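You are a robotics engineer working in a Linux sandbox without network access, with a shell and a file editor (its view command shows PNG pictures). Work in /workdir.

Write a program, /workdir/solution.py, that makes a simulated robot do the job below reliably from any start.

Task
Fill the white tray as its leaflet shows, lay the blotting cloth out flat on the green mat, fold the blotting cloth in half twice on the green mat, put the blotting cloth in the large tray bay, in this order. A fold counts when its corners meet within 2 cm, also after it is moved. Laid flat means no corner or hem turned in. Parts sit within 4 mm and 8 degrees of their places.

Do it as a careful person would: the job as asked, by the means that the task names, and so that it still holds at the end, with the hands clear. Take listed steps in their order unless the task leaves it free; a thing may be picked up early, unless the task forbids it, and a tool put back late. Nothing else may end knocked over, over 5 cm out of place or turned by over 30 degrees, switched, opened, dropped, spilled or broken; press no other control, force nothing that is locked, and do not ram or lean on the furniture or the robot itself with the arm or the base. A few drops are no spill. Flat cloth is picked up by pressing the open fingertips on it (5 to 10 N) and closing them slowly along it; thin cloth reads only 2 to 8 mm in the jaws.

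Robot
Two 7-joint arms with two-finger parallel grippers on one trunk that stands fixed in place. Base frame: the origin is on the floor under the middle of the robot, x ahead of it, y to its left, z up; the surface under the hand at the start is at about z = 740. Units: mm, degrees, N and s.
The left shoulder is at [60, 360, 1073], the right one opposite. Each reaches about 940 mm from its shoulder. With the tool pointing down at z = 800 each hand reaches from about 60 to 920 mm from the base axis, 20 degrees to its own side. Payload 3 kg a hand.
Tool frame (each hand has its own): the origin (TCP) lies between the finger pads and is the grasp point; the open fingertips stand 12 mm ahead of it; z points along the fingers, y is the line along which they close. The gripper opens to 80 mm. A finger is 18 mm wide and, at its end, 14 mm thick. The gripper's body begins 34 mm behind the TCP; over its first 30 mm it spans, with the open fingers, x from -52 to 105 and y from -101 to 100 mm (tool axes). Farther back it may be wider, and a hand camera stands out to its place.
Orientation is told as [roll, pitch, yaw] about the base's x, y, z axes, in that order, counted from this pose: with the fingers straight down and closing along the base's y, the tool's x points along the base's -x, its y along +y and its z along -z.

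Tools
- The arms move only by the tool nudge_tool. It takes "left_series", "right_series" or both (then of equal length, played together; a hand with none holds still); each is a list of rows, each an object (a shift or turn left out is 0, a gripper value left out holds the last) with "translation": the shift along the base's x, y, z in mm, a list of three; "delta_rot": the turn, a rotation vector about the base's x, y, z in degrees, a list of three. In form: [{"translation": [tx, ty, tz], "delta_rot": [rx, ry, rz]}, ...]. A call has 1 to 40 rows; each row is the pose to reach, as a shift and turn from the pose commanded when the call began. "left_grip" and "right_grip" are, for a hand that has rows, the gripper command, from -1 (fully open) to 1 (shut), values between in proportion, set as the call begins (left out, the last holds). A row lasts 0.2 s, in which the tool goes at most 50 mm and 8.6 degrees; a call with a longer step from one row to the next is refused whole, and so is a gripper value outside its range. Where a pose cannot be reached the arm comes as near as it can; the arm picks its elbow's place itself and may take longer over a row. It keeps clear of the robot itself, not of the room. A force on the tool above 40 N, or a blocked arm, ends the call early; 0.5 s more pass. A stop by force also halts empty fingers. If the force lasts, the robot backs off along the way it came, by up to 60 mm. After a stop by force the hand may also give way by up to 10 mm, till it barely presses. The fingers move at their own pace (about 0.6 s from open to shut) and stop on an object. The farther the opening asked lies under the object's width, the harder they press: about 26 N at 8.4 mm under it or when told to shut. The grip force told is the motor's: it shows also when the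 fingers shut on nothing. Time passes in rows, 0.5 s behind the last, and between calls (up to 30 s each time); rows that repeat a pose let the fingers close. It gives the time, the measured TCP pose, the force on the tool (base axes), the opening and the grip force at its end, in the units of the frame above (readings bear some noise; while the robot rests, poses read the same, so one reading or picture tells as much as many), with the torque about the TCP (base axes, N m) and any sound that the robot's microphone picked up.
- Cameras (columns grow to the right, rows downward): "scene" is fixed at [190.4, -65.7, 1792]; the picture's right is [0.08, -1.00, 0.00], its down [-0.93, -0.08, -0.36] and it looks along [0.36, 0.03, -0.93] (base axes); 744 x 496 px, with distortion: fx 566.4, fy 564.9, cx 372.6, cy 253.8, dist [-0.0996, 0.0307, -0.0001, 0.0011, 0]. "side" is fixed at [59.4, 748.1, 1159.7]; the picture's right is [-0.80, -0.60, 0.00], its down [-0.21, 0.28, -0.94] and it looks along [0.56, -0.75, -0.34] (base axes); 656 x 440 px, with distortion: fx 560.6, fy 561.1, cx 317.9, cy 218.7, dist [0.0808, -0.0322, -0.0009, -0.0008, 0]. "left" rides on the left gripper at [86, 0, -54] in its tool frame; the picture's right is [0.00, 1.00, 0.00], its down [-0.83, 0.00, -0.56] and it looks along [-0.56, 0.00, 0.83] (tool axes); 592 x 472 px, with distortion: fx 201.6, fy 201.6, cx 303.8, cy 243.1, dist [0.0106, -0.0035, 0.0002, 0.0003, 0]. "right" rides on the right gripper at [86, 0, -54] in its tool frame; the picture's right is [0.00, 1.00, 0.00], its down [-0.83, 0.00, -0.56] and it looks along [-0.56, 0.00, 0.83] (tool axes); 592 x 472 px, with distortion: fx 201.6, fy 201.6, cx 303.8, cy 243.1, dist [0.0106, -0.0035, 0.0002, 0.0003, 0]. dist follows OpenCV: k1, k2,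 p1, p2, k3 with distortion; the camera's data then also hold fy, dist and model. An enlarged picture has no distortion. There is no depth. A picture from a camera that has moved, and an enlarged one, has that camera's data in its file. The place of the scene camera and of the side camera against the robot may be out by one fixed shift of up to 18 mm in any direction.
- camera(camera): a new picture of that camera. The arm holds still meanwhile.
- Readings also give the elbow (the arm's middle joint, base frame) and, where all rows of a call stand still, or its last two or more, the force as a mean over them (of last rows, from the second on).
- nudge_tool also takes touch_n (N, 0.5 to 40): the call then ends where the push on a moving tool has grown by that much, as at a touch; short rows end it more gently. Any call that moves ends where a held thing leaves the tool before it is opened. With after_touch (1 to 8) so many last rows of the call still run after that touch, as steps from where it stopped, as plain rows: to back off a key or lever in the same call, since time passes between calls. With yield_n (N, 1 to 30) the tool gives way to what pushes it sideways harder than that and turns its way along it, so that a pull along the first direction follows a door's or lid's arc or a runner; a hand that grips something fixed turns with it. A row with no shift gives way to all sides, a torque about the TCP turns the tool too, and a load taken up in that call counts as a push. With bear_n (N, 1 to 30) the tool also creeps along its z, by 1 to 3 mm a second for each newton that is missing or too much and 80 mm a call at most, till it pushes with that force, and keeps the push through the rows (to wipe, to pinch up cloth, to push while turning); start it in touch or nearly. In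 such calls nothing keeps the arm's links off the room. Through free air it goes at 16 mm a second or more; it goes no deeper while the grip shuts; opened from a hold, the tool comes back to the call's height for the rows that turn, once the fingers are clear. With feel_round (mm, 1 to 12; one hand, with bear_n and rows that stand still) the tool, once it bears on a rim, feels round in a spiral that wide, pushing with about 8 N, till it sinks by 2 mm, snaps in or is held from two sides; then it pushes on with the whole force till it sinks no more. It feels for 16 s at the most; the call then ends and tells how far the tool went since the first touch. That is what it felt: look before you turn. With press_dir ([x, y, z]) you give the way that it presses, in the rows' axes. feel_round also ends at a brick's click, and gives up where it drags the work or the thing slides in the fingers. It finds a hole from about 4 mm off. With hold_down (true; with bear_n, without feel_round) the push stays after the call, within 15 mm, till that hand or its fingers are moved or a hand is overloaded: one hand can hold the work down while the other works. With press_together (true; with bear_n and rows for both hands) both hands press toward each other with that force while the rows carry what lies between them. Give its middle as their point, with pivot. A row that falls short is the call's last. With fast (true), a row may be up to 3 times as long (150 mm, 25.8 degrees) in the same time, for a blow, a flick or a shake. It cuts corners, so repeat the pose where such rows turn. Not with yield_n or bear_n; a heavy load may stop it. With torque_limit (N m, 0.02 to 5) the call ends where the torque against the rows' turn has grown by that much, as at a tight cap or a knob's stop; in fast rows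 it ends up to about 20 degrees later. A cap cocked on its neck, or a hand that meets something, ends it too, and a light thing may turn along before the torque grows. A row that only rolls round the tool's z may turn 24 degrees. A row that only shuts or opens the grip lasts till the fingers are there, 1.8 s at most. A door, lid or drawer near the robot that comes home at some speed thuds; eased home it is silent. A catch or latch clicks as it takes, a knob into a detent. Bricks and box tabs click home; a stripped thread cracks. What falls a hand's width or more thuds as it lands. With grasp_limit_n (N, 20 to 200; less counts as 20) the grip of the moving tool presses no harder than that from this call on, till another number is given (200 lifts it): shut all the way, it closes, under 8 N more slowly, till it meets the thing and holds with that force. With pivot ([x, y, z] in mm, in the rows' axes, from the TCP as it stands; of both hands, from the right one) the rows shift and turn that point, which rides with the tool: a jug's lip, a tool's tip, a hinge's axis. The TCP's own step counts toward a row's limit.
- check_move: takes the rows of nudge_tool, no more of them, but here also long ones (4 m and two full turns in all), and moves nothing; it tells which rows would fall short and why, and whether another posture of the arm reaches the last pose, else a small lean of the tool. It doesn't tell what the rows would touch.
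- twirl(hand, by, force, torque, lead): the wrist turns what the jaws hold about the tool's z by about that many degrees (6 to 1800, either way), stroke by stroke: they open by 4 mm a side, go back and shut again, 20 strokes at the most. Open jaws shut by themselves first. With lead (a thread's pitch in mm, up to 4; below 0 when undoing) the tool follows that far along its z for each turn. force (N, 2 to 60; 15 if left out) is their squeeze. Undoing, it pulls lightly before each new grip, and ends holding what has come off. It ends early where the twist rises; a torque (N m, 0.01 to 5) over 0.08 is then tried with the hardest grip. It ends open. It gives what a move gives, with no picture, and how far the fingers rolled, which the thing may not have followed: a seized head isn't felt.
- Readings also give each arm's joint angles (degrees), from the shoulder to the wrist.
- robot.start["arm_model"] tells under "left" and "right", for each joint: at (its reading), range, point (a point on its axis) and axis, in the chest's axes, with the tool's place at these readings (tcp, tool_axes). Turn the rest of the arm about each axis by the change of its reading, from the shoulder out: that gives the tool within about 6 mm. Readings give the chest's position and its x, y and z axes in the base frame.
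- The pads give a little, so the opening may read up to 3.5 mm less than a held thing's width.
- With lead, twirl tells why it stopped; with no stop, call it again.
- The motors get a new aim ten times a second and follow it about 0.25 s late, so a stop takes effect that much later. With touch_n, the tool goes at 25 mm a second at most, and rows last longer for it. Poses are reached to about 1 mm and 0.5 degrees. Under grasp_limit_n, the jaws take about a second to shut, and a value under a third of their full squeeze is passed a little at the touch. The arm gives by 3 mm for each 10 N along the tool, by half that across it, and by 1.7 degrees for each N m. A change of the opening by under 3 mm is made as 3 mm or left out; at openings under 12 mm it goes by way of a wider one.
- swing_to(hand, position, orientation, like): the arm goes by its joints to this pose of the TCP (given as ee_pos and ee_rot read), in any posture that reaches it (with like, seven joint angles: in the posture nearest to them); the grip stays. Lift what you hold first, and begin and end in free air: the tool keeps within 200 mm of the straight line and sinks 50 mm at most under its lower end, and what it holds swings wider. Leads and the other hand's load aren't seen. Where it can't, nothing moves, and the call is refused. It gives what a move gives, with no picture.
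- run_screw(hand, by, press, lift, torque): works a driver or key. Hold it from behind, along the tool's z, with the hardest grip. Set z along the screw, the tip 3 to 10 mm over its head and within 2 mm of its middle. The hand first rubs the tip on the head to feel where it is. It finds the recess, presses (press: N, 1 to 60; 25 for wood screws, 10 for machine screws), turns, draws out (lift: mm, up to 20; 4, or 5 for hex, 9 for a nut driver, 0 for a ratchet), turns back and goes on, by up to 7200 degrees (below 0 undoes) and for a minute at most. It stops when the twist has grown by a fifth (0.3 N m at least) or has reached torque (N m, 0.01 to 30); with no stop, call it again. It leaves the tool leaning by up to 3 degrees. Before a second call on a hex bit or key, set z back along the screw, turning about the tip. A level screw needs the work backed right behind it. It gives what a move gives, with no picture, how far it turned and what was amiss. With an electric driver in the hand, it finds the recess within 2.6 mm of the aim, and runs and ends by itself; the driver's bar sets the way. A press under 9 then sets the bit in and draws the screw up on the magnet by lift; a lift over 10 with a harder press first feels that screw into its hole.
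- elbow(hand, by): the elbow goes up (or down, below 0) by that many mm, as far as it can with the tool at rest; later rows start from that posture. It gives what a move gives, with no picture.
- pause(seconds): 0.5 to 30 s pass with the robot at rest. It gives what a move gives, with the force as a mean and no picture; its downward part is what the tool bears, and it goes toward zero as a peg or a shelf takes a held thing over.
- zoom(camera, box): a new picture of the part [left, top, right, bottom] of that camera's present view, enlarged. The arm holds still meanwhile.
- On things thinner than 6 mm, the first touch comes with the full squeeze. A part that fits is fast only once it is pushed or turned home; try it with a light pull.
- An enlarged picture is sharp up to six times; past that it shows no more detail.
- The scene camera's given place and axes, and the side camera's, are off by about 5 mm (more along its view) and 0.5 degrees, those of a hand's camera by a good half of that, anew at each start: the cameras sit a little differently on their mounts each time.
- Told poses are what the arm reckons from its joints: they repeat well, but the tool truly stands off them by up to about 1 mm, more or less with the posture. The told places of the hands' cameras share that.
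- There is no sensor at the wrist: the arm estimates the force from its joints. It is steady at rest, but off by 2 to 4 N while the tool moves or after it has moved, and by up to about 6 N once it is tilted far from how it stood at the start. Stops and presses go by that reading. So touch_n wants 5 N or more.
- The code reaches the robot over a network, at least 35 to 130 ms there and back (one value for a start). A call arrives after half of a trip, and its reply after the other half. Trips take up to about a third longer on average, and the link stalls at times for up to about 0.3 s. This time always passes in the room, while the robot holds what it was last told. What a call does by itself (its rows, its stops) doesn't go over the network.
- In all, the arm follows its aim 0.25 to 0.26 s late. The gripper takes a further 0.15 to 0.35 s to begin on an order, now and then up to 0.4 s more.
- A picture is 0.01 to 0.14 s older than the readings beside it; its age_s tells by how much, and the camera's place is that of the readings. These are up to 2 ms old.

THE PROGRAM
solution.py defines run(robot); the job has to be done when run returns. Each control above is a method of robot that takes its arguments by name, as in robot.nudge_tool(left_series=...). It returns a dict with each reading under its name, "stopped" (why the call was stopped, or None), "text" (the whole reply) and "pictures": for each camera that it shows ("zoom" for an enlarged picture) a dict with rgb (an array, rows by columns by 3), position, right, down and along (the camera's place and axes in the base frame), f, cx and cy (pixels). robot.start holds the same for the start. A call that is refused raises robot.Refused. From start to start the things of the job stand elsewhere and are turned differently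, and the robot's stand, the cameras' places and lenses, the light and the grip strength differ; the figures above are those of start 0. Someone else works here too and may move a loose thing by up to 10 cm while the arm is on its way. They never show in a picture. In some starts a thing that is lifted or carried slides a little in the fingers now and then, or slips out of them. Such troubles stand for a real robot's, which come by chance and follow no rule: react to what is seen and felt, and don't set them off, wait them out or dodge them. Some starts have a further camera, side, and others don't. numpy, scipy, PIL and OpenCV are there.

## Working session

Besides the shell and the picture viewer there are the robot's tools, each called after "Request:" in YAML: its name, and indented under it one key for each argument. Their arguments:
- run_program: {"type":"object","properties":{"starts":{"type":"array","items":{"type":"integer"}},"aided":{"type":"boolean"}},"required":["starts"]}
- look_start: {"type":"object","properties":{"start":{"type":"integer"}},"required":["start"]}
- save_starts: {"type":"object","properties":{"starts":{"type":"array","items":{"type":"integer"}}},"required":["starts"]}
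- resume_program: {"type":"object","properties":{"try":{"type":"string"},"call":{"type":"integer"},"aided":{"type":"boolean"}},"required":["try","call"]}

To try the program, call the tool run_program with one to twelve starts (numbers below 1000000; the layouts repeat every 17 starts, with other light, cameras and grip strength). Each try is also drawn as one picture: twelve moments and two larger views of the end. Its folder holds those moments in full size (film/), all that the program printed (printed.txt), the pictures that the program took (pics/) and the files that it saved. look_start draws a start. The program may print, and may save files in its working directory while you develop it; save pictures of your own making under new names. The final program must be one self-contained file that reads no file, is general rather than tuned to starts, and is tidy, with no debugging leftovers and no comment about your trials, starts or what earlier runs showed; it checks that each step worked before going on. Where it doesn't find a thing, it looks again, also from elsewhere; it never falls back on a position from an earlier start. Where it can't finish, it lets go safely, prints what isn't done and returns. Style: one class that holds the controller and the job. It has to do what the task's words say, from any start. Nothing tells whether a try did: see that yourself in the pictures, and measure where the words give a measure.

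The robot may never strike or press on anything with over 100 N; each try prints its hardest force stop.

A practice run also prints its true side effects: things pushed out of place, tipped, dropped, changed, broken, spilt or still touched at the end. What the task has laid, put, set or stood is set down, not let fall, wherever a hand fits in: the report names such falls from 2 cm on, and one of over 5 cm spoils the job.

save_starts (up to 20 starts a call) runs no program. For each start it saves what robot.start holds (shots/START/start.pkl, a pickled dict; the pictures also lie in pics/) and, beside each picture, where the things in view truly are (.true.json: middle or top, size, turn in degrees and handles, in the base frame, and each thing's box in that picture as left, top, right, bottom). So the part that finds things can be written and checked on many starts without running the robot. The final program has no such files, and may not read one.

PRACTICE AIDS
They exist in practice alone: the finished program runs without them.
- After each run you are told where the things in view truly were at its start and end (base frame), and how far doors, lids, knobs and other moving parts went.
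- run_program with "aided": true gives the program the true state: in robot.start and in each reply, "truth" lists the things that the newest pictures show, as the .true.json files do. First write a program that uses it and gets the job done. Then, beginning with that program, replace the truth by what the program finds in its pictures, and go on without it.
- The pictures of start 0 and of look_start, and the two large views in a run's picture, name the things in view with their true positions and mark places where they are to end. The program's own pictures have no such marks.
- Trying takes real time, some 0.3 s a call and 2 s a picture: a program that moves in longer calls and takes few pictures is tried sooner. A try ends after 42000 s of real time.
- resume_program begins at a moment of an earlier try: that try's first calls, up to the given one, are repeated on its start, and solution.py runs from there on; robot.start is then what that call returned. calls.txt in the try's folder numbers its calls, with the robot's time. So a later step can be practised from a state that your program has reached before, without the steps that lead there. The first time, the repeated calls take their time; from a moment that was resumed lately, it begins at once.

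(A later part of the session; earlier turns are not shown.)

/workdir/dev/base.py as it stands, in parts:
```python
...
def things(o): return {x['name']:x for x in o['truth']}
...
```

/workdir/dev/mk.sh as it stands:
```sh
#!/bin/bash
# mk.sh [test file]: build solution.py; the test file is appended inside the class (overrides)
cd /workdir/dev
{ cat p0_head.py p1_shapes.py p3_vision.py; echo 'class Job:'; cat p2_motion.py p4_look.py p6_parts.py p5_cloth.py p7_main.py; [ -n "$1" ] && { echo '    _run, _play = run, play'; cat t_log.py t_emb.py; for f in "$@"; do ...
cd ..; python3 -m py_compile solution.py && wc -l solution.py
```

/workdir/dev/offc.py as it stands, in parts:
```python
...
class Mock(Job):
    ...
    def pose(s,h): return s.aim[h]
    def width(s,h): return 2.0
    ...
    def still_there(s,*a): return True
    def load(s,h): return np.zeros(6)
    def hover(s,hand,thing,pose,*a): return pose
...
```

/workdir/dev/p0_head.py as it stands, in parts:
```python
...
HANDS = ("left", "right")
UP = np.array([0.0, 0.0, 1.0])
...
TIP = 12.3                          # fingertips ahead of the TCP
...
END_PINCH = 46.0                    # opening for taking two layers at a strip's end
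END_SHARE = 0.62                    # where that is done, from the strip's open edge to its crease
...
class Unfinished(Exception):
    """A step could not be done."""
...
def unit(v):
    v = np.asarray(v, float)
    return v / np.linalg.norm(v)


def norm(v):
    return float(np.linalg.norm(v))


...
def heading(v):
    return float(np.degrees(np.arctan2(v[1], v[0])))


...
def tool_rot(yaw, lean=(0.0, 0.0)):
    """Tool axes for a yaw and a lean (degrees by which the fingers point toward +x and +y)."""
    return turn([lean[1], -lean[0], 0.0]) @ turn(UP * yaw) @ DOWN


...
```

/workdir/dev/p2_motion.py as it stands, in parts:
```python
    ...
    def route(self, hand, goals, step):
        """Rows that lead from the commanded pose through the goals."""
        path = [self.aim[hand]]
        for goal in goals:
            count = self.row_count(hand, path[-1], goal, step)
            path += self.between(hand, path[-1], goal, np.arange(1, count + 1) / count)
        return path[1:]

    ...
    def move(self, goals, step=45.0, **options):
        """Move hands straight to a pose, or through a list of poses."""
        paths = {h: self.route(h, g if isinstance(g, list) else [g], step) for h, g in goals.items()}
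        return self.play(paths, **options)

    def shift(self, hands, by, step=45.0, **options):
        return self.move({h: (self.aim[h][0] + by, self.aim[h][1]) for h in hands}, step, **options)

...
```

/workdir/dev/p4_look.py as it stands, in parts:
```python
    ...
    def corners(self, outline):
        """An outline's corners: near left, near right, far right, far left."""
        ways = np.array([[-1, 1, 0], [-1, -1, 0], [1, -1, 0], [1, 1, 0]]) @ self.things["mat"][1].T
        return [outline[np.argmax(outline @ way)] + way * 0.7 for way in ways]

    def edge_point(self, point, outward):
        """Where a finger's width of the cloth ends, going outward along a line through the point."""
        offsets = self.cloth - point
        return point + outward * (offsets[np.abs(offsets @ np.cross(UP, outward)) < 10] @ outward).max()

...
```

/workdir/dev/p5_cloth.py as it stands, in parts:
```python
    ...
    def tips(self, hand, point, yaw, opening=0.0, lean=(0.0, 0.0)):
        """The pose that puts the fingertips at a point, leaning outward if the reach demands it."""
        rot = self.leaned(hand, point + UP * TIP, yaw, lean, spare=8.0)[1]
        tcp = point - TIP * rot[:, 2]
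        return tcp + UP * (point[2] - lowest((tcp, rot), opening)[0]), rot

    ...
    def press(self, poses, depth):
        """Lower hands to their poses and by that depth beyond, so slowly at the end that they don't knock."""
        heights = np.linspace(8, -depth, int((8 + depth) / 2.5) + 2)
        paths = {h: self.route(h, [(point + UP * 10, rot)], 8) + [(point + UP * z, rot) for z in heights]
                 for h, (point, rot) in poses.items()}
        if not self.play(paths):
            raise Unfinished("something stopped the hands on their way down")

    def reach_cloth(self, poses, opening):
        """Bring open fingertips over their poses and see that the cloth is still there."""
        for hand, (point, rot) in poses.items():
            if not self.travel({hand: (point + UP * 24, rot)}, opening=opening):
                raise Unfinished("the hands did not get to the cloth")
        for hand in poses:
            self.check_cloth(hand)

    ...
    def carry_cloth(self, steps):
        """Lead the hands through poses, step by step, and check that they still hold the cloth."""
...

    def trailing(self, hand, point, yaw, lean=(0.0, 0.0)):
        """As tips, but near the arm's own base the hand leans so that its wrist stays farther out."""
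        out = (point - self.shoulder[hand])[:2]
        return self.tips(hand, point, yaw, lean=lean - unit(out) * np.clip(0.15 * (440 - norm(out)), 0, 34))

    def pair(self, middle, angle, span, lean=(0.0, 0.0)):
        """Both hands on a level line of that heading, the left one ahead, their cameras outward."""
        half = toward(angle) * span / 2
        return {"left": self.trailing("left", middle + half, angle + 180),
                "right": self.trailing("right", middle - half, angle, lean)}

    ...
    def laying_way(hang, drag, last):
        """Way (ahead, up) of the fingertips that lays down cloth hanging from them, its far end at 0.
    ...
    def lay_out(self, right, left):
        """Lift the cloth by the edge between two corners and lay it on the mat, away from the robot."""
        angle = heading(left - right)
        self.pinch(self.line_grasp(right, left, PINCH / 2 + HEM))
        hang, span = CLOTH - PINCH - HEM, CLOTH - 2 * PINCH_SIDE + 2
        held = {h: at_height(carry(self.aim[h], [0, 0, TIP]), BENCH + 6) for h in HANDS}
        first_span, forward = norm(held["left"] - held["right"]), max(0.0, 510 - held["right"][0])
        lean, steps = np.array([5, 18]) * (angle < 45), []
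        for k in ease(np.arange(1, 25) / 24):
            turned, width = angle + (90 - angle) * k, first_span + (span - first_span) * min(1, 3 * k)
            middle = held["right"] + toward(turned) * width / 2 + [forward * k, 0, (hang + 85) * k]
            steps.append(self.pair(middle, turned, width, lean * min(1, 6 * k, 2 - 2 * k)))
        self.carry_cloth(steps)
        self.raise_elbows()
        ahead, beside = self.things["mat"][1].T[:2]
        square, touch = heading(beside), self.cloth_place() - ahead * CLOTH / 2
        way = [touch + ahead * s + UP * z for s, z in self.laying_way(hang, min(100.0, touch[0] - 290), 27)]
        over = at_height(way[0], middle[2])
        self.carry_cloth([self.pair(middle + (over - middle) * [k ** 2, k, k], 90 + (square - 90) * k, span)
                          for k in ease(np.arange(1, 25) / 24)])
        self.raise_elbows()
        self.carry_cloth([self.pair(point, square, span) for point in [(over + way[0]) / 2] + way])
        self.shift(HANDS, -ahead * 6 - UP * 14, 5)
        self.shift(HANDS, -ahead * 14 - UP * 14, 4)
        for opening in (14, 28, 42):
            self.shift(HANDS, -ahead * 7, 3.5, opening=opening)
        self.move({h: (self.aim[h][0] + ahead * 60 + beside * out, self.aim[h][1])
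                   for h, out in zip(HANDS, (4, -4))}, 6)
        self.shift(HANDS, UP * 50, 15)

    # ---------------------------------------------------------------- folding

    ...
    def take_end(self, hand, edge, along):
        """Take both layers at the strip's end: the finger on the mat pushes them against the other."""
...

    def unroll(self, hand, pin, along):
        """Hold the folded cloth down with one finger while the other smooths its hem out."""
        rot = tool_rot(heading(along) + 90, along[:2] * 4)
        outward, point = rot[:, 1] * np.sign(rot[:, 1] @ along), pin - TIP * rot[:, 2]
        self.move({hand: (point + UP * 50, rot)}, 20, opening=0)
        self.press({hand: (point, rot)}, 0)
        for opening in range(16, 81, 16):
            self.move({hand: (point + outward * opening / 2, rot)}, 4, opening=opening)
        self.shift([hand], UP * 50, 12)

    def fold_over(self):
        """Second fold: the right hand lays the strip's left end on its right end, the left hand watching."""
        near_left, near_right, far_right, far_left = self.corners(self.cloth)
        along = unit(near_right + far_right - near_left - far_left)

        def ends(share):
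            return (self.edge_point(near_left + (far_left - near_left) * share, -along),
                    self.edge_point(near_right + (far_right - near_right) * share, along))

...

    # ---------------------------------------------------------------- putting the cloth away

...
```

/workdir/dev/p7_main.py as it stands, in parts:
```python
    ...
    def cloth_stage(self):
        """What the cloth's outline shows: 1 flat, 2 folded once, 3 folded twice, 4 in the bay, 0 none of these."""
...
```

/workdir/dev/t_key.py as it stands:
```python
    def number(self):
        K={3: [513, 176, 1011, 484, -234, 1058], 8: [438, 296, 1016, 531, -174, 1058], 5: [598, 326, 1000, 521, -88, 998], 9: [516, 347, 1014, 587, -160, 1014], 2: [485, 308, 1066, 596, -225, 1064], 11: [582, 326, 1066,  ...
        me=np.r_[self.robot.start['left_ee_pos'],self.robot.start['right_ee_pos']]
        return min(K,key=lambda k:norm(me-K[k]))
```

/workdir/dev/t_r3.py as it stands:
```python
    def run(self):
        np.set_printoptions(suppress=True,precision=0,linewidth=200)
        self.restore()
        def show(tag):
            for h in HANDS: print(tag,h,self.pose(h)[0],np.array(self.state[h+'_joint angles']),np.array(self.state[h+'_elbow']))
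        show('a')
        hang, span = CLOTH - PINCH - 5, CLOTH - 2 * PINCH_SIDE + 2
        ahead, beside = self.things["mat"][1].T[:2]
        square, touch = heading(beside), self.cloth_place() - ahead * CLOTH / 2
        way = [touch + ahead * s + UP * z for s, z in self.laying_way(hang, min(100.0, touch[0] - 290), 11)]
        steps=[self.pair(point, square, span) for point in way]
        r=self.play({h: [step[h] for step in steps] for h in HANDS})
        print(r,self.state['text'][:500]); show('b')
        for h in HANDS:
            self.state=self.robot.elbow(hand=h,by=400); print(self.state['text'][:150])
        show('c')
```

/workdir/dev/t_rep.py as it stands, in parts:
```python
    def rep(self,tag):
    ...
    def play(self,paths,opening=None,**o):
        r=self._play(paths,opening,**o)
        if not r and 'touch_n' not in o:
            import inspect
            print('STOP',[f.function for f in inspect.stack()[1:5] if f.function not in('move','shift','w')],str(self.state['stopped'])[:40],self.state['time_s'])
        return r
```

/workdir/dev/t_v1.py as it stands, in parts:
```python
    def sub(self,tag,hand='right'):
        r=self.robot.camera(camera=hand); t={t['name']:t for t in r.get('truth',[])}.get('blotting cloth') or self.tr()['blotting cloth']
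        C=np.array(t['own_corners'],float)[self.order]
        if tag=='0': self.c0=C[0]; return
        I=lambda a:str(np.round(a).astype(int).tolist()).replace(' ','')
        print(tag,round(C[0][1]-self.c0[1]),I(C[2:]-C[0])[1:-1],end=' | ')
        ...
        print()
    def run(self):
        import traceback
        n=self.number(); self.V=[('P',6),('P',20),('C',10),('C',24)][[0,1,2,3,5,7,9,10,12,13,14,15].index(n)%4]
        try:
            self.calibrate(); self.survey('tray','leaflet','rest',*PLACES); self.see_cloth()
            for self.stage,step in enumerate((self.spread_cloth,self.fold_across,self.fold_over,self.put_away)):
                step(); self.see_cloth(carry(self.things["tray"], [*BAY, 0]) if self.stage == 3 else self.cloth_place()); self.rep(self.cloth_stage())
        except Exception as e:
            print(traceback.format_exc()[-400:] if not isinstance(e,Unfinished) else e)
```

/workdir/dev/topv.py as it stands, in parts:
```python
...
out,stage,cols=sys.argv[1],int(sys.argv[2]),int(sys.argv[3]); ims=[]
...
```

View /tmp/a.png

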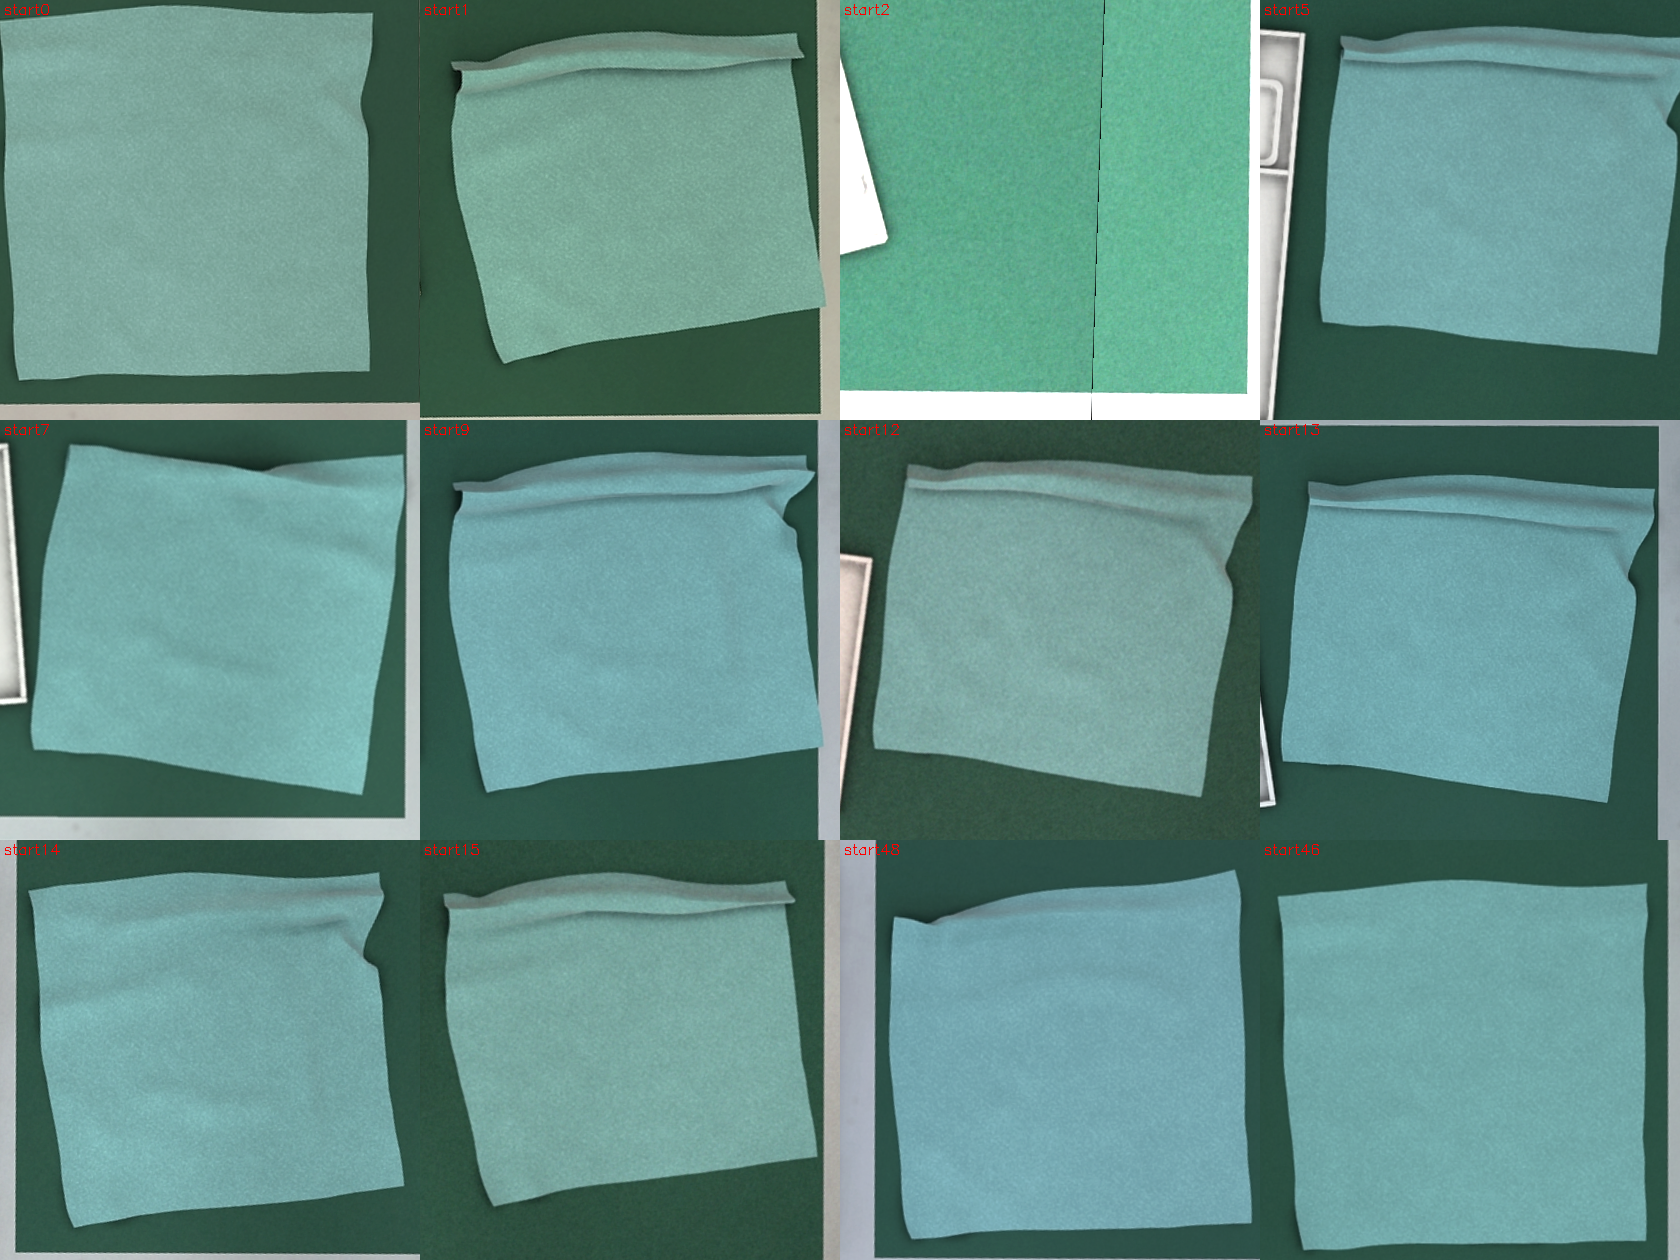

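```bash
cd /workdir
python3 - <<'E'
p='/workdir/dev/p5_cloth.py'; s=open(p).read()
s=s.replace("self.laying_way(hang, min(100.0, touch[0] - 290), 27)","self.laying_way(hang, min(100.0, touch[0] - 290), 11)")
old=s[s.index("        self.shift(HANDS, -ahead * 6 - UP * 14, 5)"):s.index("    # ---------------------------------------------------------------- folding")]
new='''        edge = touch + ahead * hang
        for opening in (0, 14, 28, 42):
            self.move(self.pair(edge - ahead * opening / 2 - UP * 2, square, span, opening=opening), 3.5, opening=opening)
        self.shift(HANDS, UP * 30, 10)
        self.draw_hem(edge, ahead, span)

    def draw_hem(self, edge, outward, span):
        """Draw the cloth taut with the fingertips on the ends of its hem."""
        square, spot = heading(self.things["mat"][1][:, 1]), edge - outward * 9
        self.move(self.pair(spot + UP * 28, square, span), 15, opening=0)
        self.press(self.pair(spot, square, span), 2)
        steps = [self.pair(spot + outward * 50 * k - UP * 2, square, span + 6 * k) for k in np.arange(1, 11) / 10]
        self.play({h: [step[h] for step in steps] for h in HANDS})
        self.shift(HANDS, UP * 50, 15)

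'''
s=s.replace(old,new)
s=s.replace('''    def trailing(self, hand, point, yaw, lean=(0.0, 0.0)):''','''    def trailing(self, hand, point, yaw, opening=0.0, lean=(0.0, 0.0)):''')
s=s.replace('''return self.tips(hand, point, yaw, lean=lean - unit(out) * np.clip(0.15 * (440 - norm(out)), 0, 34))''','''return self.tips(hand, point, yaw, opening, lean - unit(out) * np.clip(0.15 * (440 - norm(out)), 0, 34))''')
s=s.replace('''    def pair(self, middle, angle, span, lean=(0.0, 0.0)):''','''    def pair(self, middle, angle, span, lean=(0.0, 0.0), opening=0.0):''')
s=s.replace('''self.trailing("left", middle + half, angle + 180),''','''self.trailing("left", middle + half, angle + 180, opening),''')
s=s.replace('''self.trailing("right", middle - half, angle, lean)}''','''self.trailing("right", middle - half, angle, opening, lean)}''')
old=s[s.index('''        if not self.play(paths):
            raise Unfinished("something stopped'''):s.index("    def reach_cloth")]
new='''        if not self.play(paths) and any(self.pose(h)[0][2] > point[2] + 4 for h, (point, _) in poses.items()):
            raise Unfinished("something stopped the hands on their way down")

'''
s=s.replace(old,new)
old=s[s.index("    def unroll(self"):s.index("    # ---------------------------------------------------------------- putting")]
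new='''    def pinning(self, pin, along, opening=0.0):
        """The pose in which one fingertip stays on a point while the other, a little raised, moves off along."""
        rot = tool_rot(heading(along) + 90, along[:2] * 4)
        return pin - TIP * rot[:, 2] + rot[:, 1] * np.sign(rot[:, 1] @ along) * opening / 2, rot

    def spread_jaws(self, hand, pin, along, widest):
        """Hold the cloth down with one finger while the other smooths it out."""
        self.press({hand: self.pinning(pin, along)}, 0)
        for opening in range(16, widest + 1, 16):
            self.move({hand: self.pinning(pin, along, opening)}, 4, opening=opening)
        self.shift([hand], UP * 50, 12)

    def fold_over(self):
        """Second fold: the right hand turns the strip's left end over like a page, onto its right end."""
        near_left, near_right, far_right, far_left = self.corners(self.cloth)
        along = unit(near_right + far_right - near_left - far_left)

        def ends(share):
            return (self.edge_point(near_left + (far_left - near_left) * share, -along),
                    self.edge_point(near_right + (far_right - near_right) * share, along))

        left, right = ends(END_SHARE)
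        start, stop = END_PINCH - 6, norm(right - left) - END_PINCH + 4 + self.over
        radius = (stop - END_PINCH + 4) / 2 - 6
        way = [(start + 3, 14), (start + 18, 30), (start + 50, 62), (stop - radius - 20, radius - 4)]
        way += [(stop - radius * (1 - np.sin(a)), max(12, radius * np.cos(a))) for a in np.radians(range(0, 91, 15))]
        self.take_end("right", left, along)
        self.sub('0')
        goals = [self.tips("right", left + unit(right - left) * s + UP * z, heading(along) + 90) for s, z in way]
        self.carry_cloth([{"right": pose} for pose in self.route("right", goals, 10)])
        self.sub('lo')
        self.spread_jaws("right", left + unit(right - left) * stop + UP * 1.5, along, 64)
        self.sub('rel')
        for share in (0.68, 0.28):
            pin = ends(share)[1] - along * 90 + UP * 0.5
            self.move({"right": self.pinning(pin + UP * 50, along)}, 20, opening=0)
            self.spread_jaws("right", pin, along, 80)
            self.sub('un')

'''
s=s.replace(old,new)
open(p,'w').write(s)
t=open('/workdir/dev/t_v1.py').read()
t=t[:t.index("    def fold_over")]+t[t.index("    def run(self)"):]
t=t.replace("if tag=='0': self.c0=C[0]; return","if tag=='0': self.c0=C[0]; return print('over',self.over,'w',self.width(hand),end=' ')")
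t=t.replace("n=self.number(); self.V=[('P',6),('P',20),('C',10),('C',24)][[0,1,2,3,5,7,9,10,12,13,14,15].index(n)%4]","n=self.number(); self.over=[0,4,8][[0,1,2,3,5,7,9,10,12,13,14,15].index(n)%3]")
t=t.replace("self.rep(self.cloth_stage())","self.rep(self.cloth_stage())\n                if self.cloth_stage()==0 and self.stage<2: return")
open('/workdir/dev/t_v2.py','w').write(t)
E
cat dev/t_v2.py; bash dev/mk.sh dev/t_rep.py dev/t_key.py dev/t_v2.py; sed -i 's/    def load(s,h): return np.zeros(6)/&\n    over=0\n    def sub(s,*a): pass/' dev/offc.py; python3 dev/offc.py
```

```text
    def sub(self,tag,hand='right'):
        r=self.robot.camera(camera=hand); t={t['name']:t for t in r.get('truth',[])}.get('blotting cloth') or self.tr()['blotting cloth']
        C=np.array(t['own_corners'],float)[self.order]
        if tag=='0': self.c0=C[0]; return print('over',self.over,'w',self.width(hand),end=' ')
        I=lambda a:str(np.round(a).astype(int).tolist()).replace(' ','')
        print(tag,round(C[0][1]-self.c0[1]),I(C[2:]-C[0])[1:-1],end=' | ')
    def run(self):
        import traceback
        n=self.number(); self.over=[0,4,8][[0,1,2,3,5,7,9,10,12,13,14,15].index(n)%3]
        try:
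            self.calibrate(); self.survey('tray','leaflet','rest',*PLACES); self.see_cloth()
            for self.stage,step in enumerate((self.spread_cloth,self.fold_across,self.fold_over,self.put_away)):
                step(); self.see_cloth(carry(self.things["tray"], [*BAY, 0]) if self.stage == 3 else self.cloth_place()); self.rep(self.cloth_stage())
                if self.cloth_stage()==0 and self.stage<2: return
        except Exception as e:
            print(traceback.format_exc()[-400:] if not isinstance(e,Unfinished) else e)
1551 solution.py
0 slide [  0. -12.] 0 False free 336 flat [ 511. -286.] strip [ 425. -286.] {'layl': 4, 'bayr': 8}
1 slide [ 0. 24.] -20 False free 320 flat [ 561. -352.] strip [ 475. -348.] {'layr': 7, 'layl': 1, 'f2r': 4, 'bayr': 8}
2 slide [ 0. 16.] -15 False free 319 flat [ 561. -353.] strip [ 475. -353.] {'layl': -7, 'f2r': 4, 'bayr': 8}
3 slide [ 0. 44.] 5 False free 303 flat [ 499. -412.] strip [ 450. -400.] {'layl': -1, 'f2r': 6, 'bayr': 8}
4 slide [0. 0.] 0 False free 395 flat [ 561. -227.] strip [ 485. -227.] {'f2r': 8, 'bayr': 6}
5 slide [0. 0.] 0 False free 329 flat [ 511. -293.] strip [ 425. -291.] {'bayr': 8}
6 slide [0. 0.] 0 False free 357 flat [ 561. -215.] strip [ 475. -215.] {'f2r': 6, 'bayr': 6}
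7 slide [ 0. 44.] -20 False free 303 flat [ 561. -412.] strip [ 495. -410.] {'layl': -6, 'f2r': 1, 'bayr': 8}
8 slide [0. 0.] 0 False free 391 flat [ 511. -231.] strip [ 425. -231.] {'f2r': 7, 'bayr': 6}
9 slide [ 0. 44.] 10 False free 314 flat [ 561. -358.] strip [ 475. -350.] {'layl': -7, 'f2r': 3, 'bayr': 8}
10 slide [-12. -20.] 0 False free 386 flat [ 511. -336.] strip [ 425. -336.] {'layl': 7, 'f2r': 7, 'bayr': 8}
11 slide [0. 0.] 0 False free 315 flat [ 561. -307.] strip [ 475. -297.] {'layl': -7, 'f2r': 4, 'bayr': 8}
12 slide [ 0. 20.] 10 False free 321 flat [ 511. -251.] strip [ 425. -241.] {'f2r': 3, 'bayr': 8}
13 slide [-24.  24.] -20 False free 309 flat [ 500. -262.] strip [ 420. -258.] {'f1l': 6, 'f2r': 7, 'bayr': 8}
14 slide [0. 0.] 0 False free 435 flat [ 511. -305.] strip [ 425. -305.] {'bayr': 6}
15 slide [0. 0.] 0 False free 332 flat [ 511. -440.] strip [ 425. -440.] {'layl': -7, 'f2r': 5, 'bayr': 8}
16 slide [0. 0.] 0 False free 312 flat [ 511. -260.] strip [ 425. -258.] {'f2r': 4, 'bayr': 8}
```

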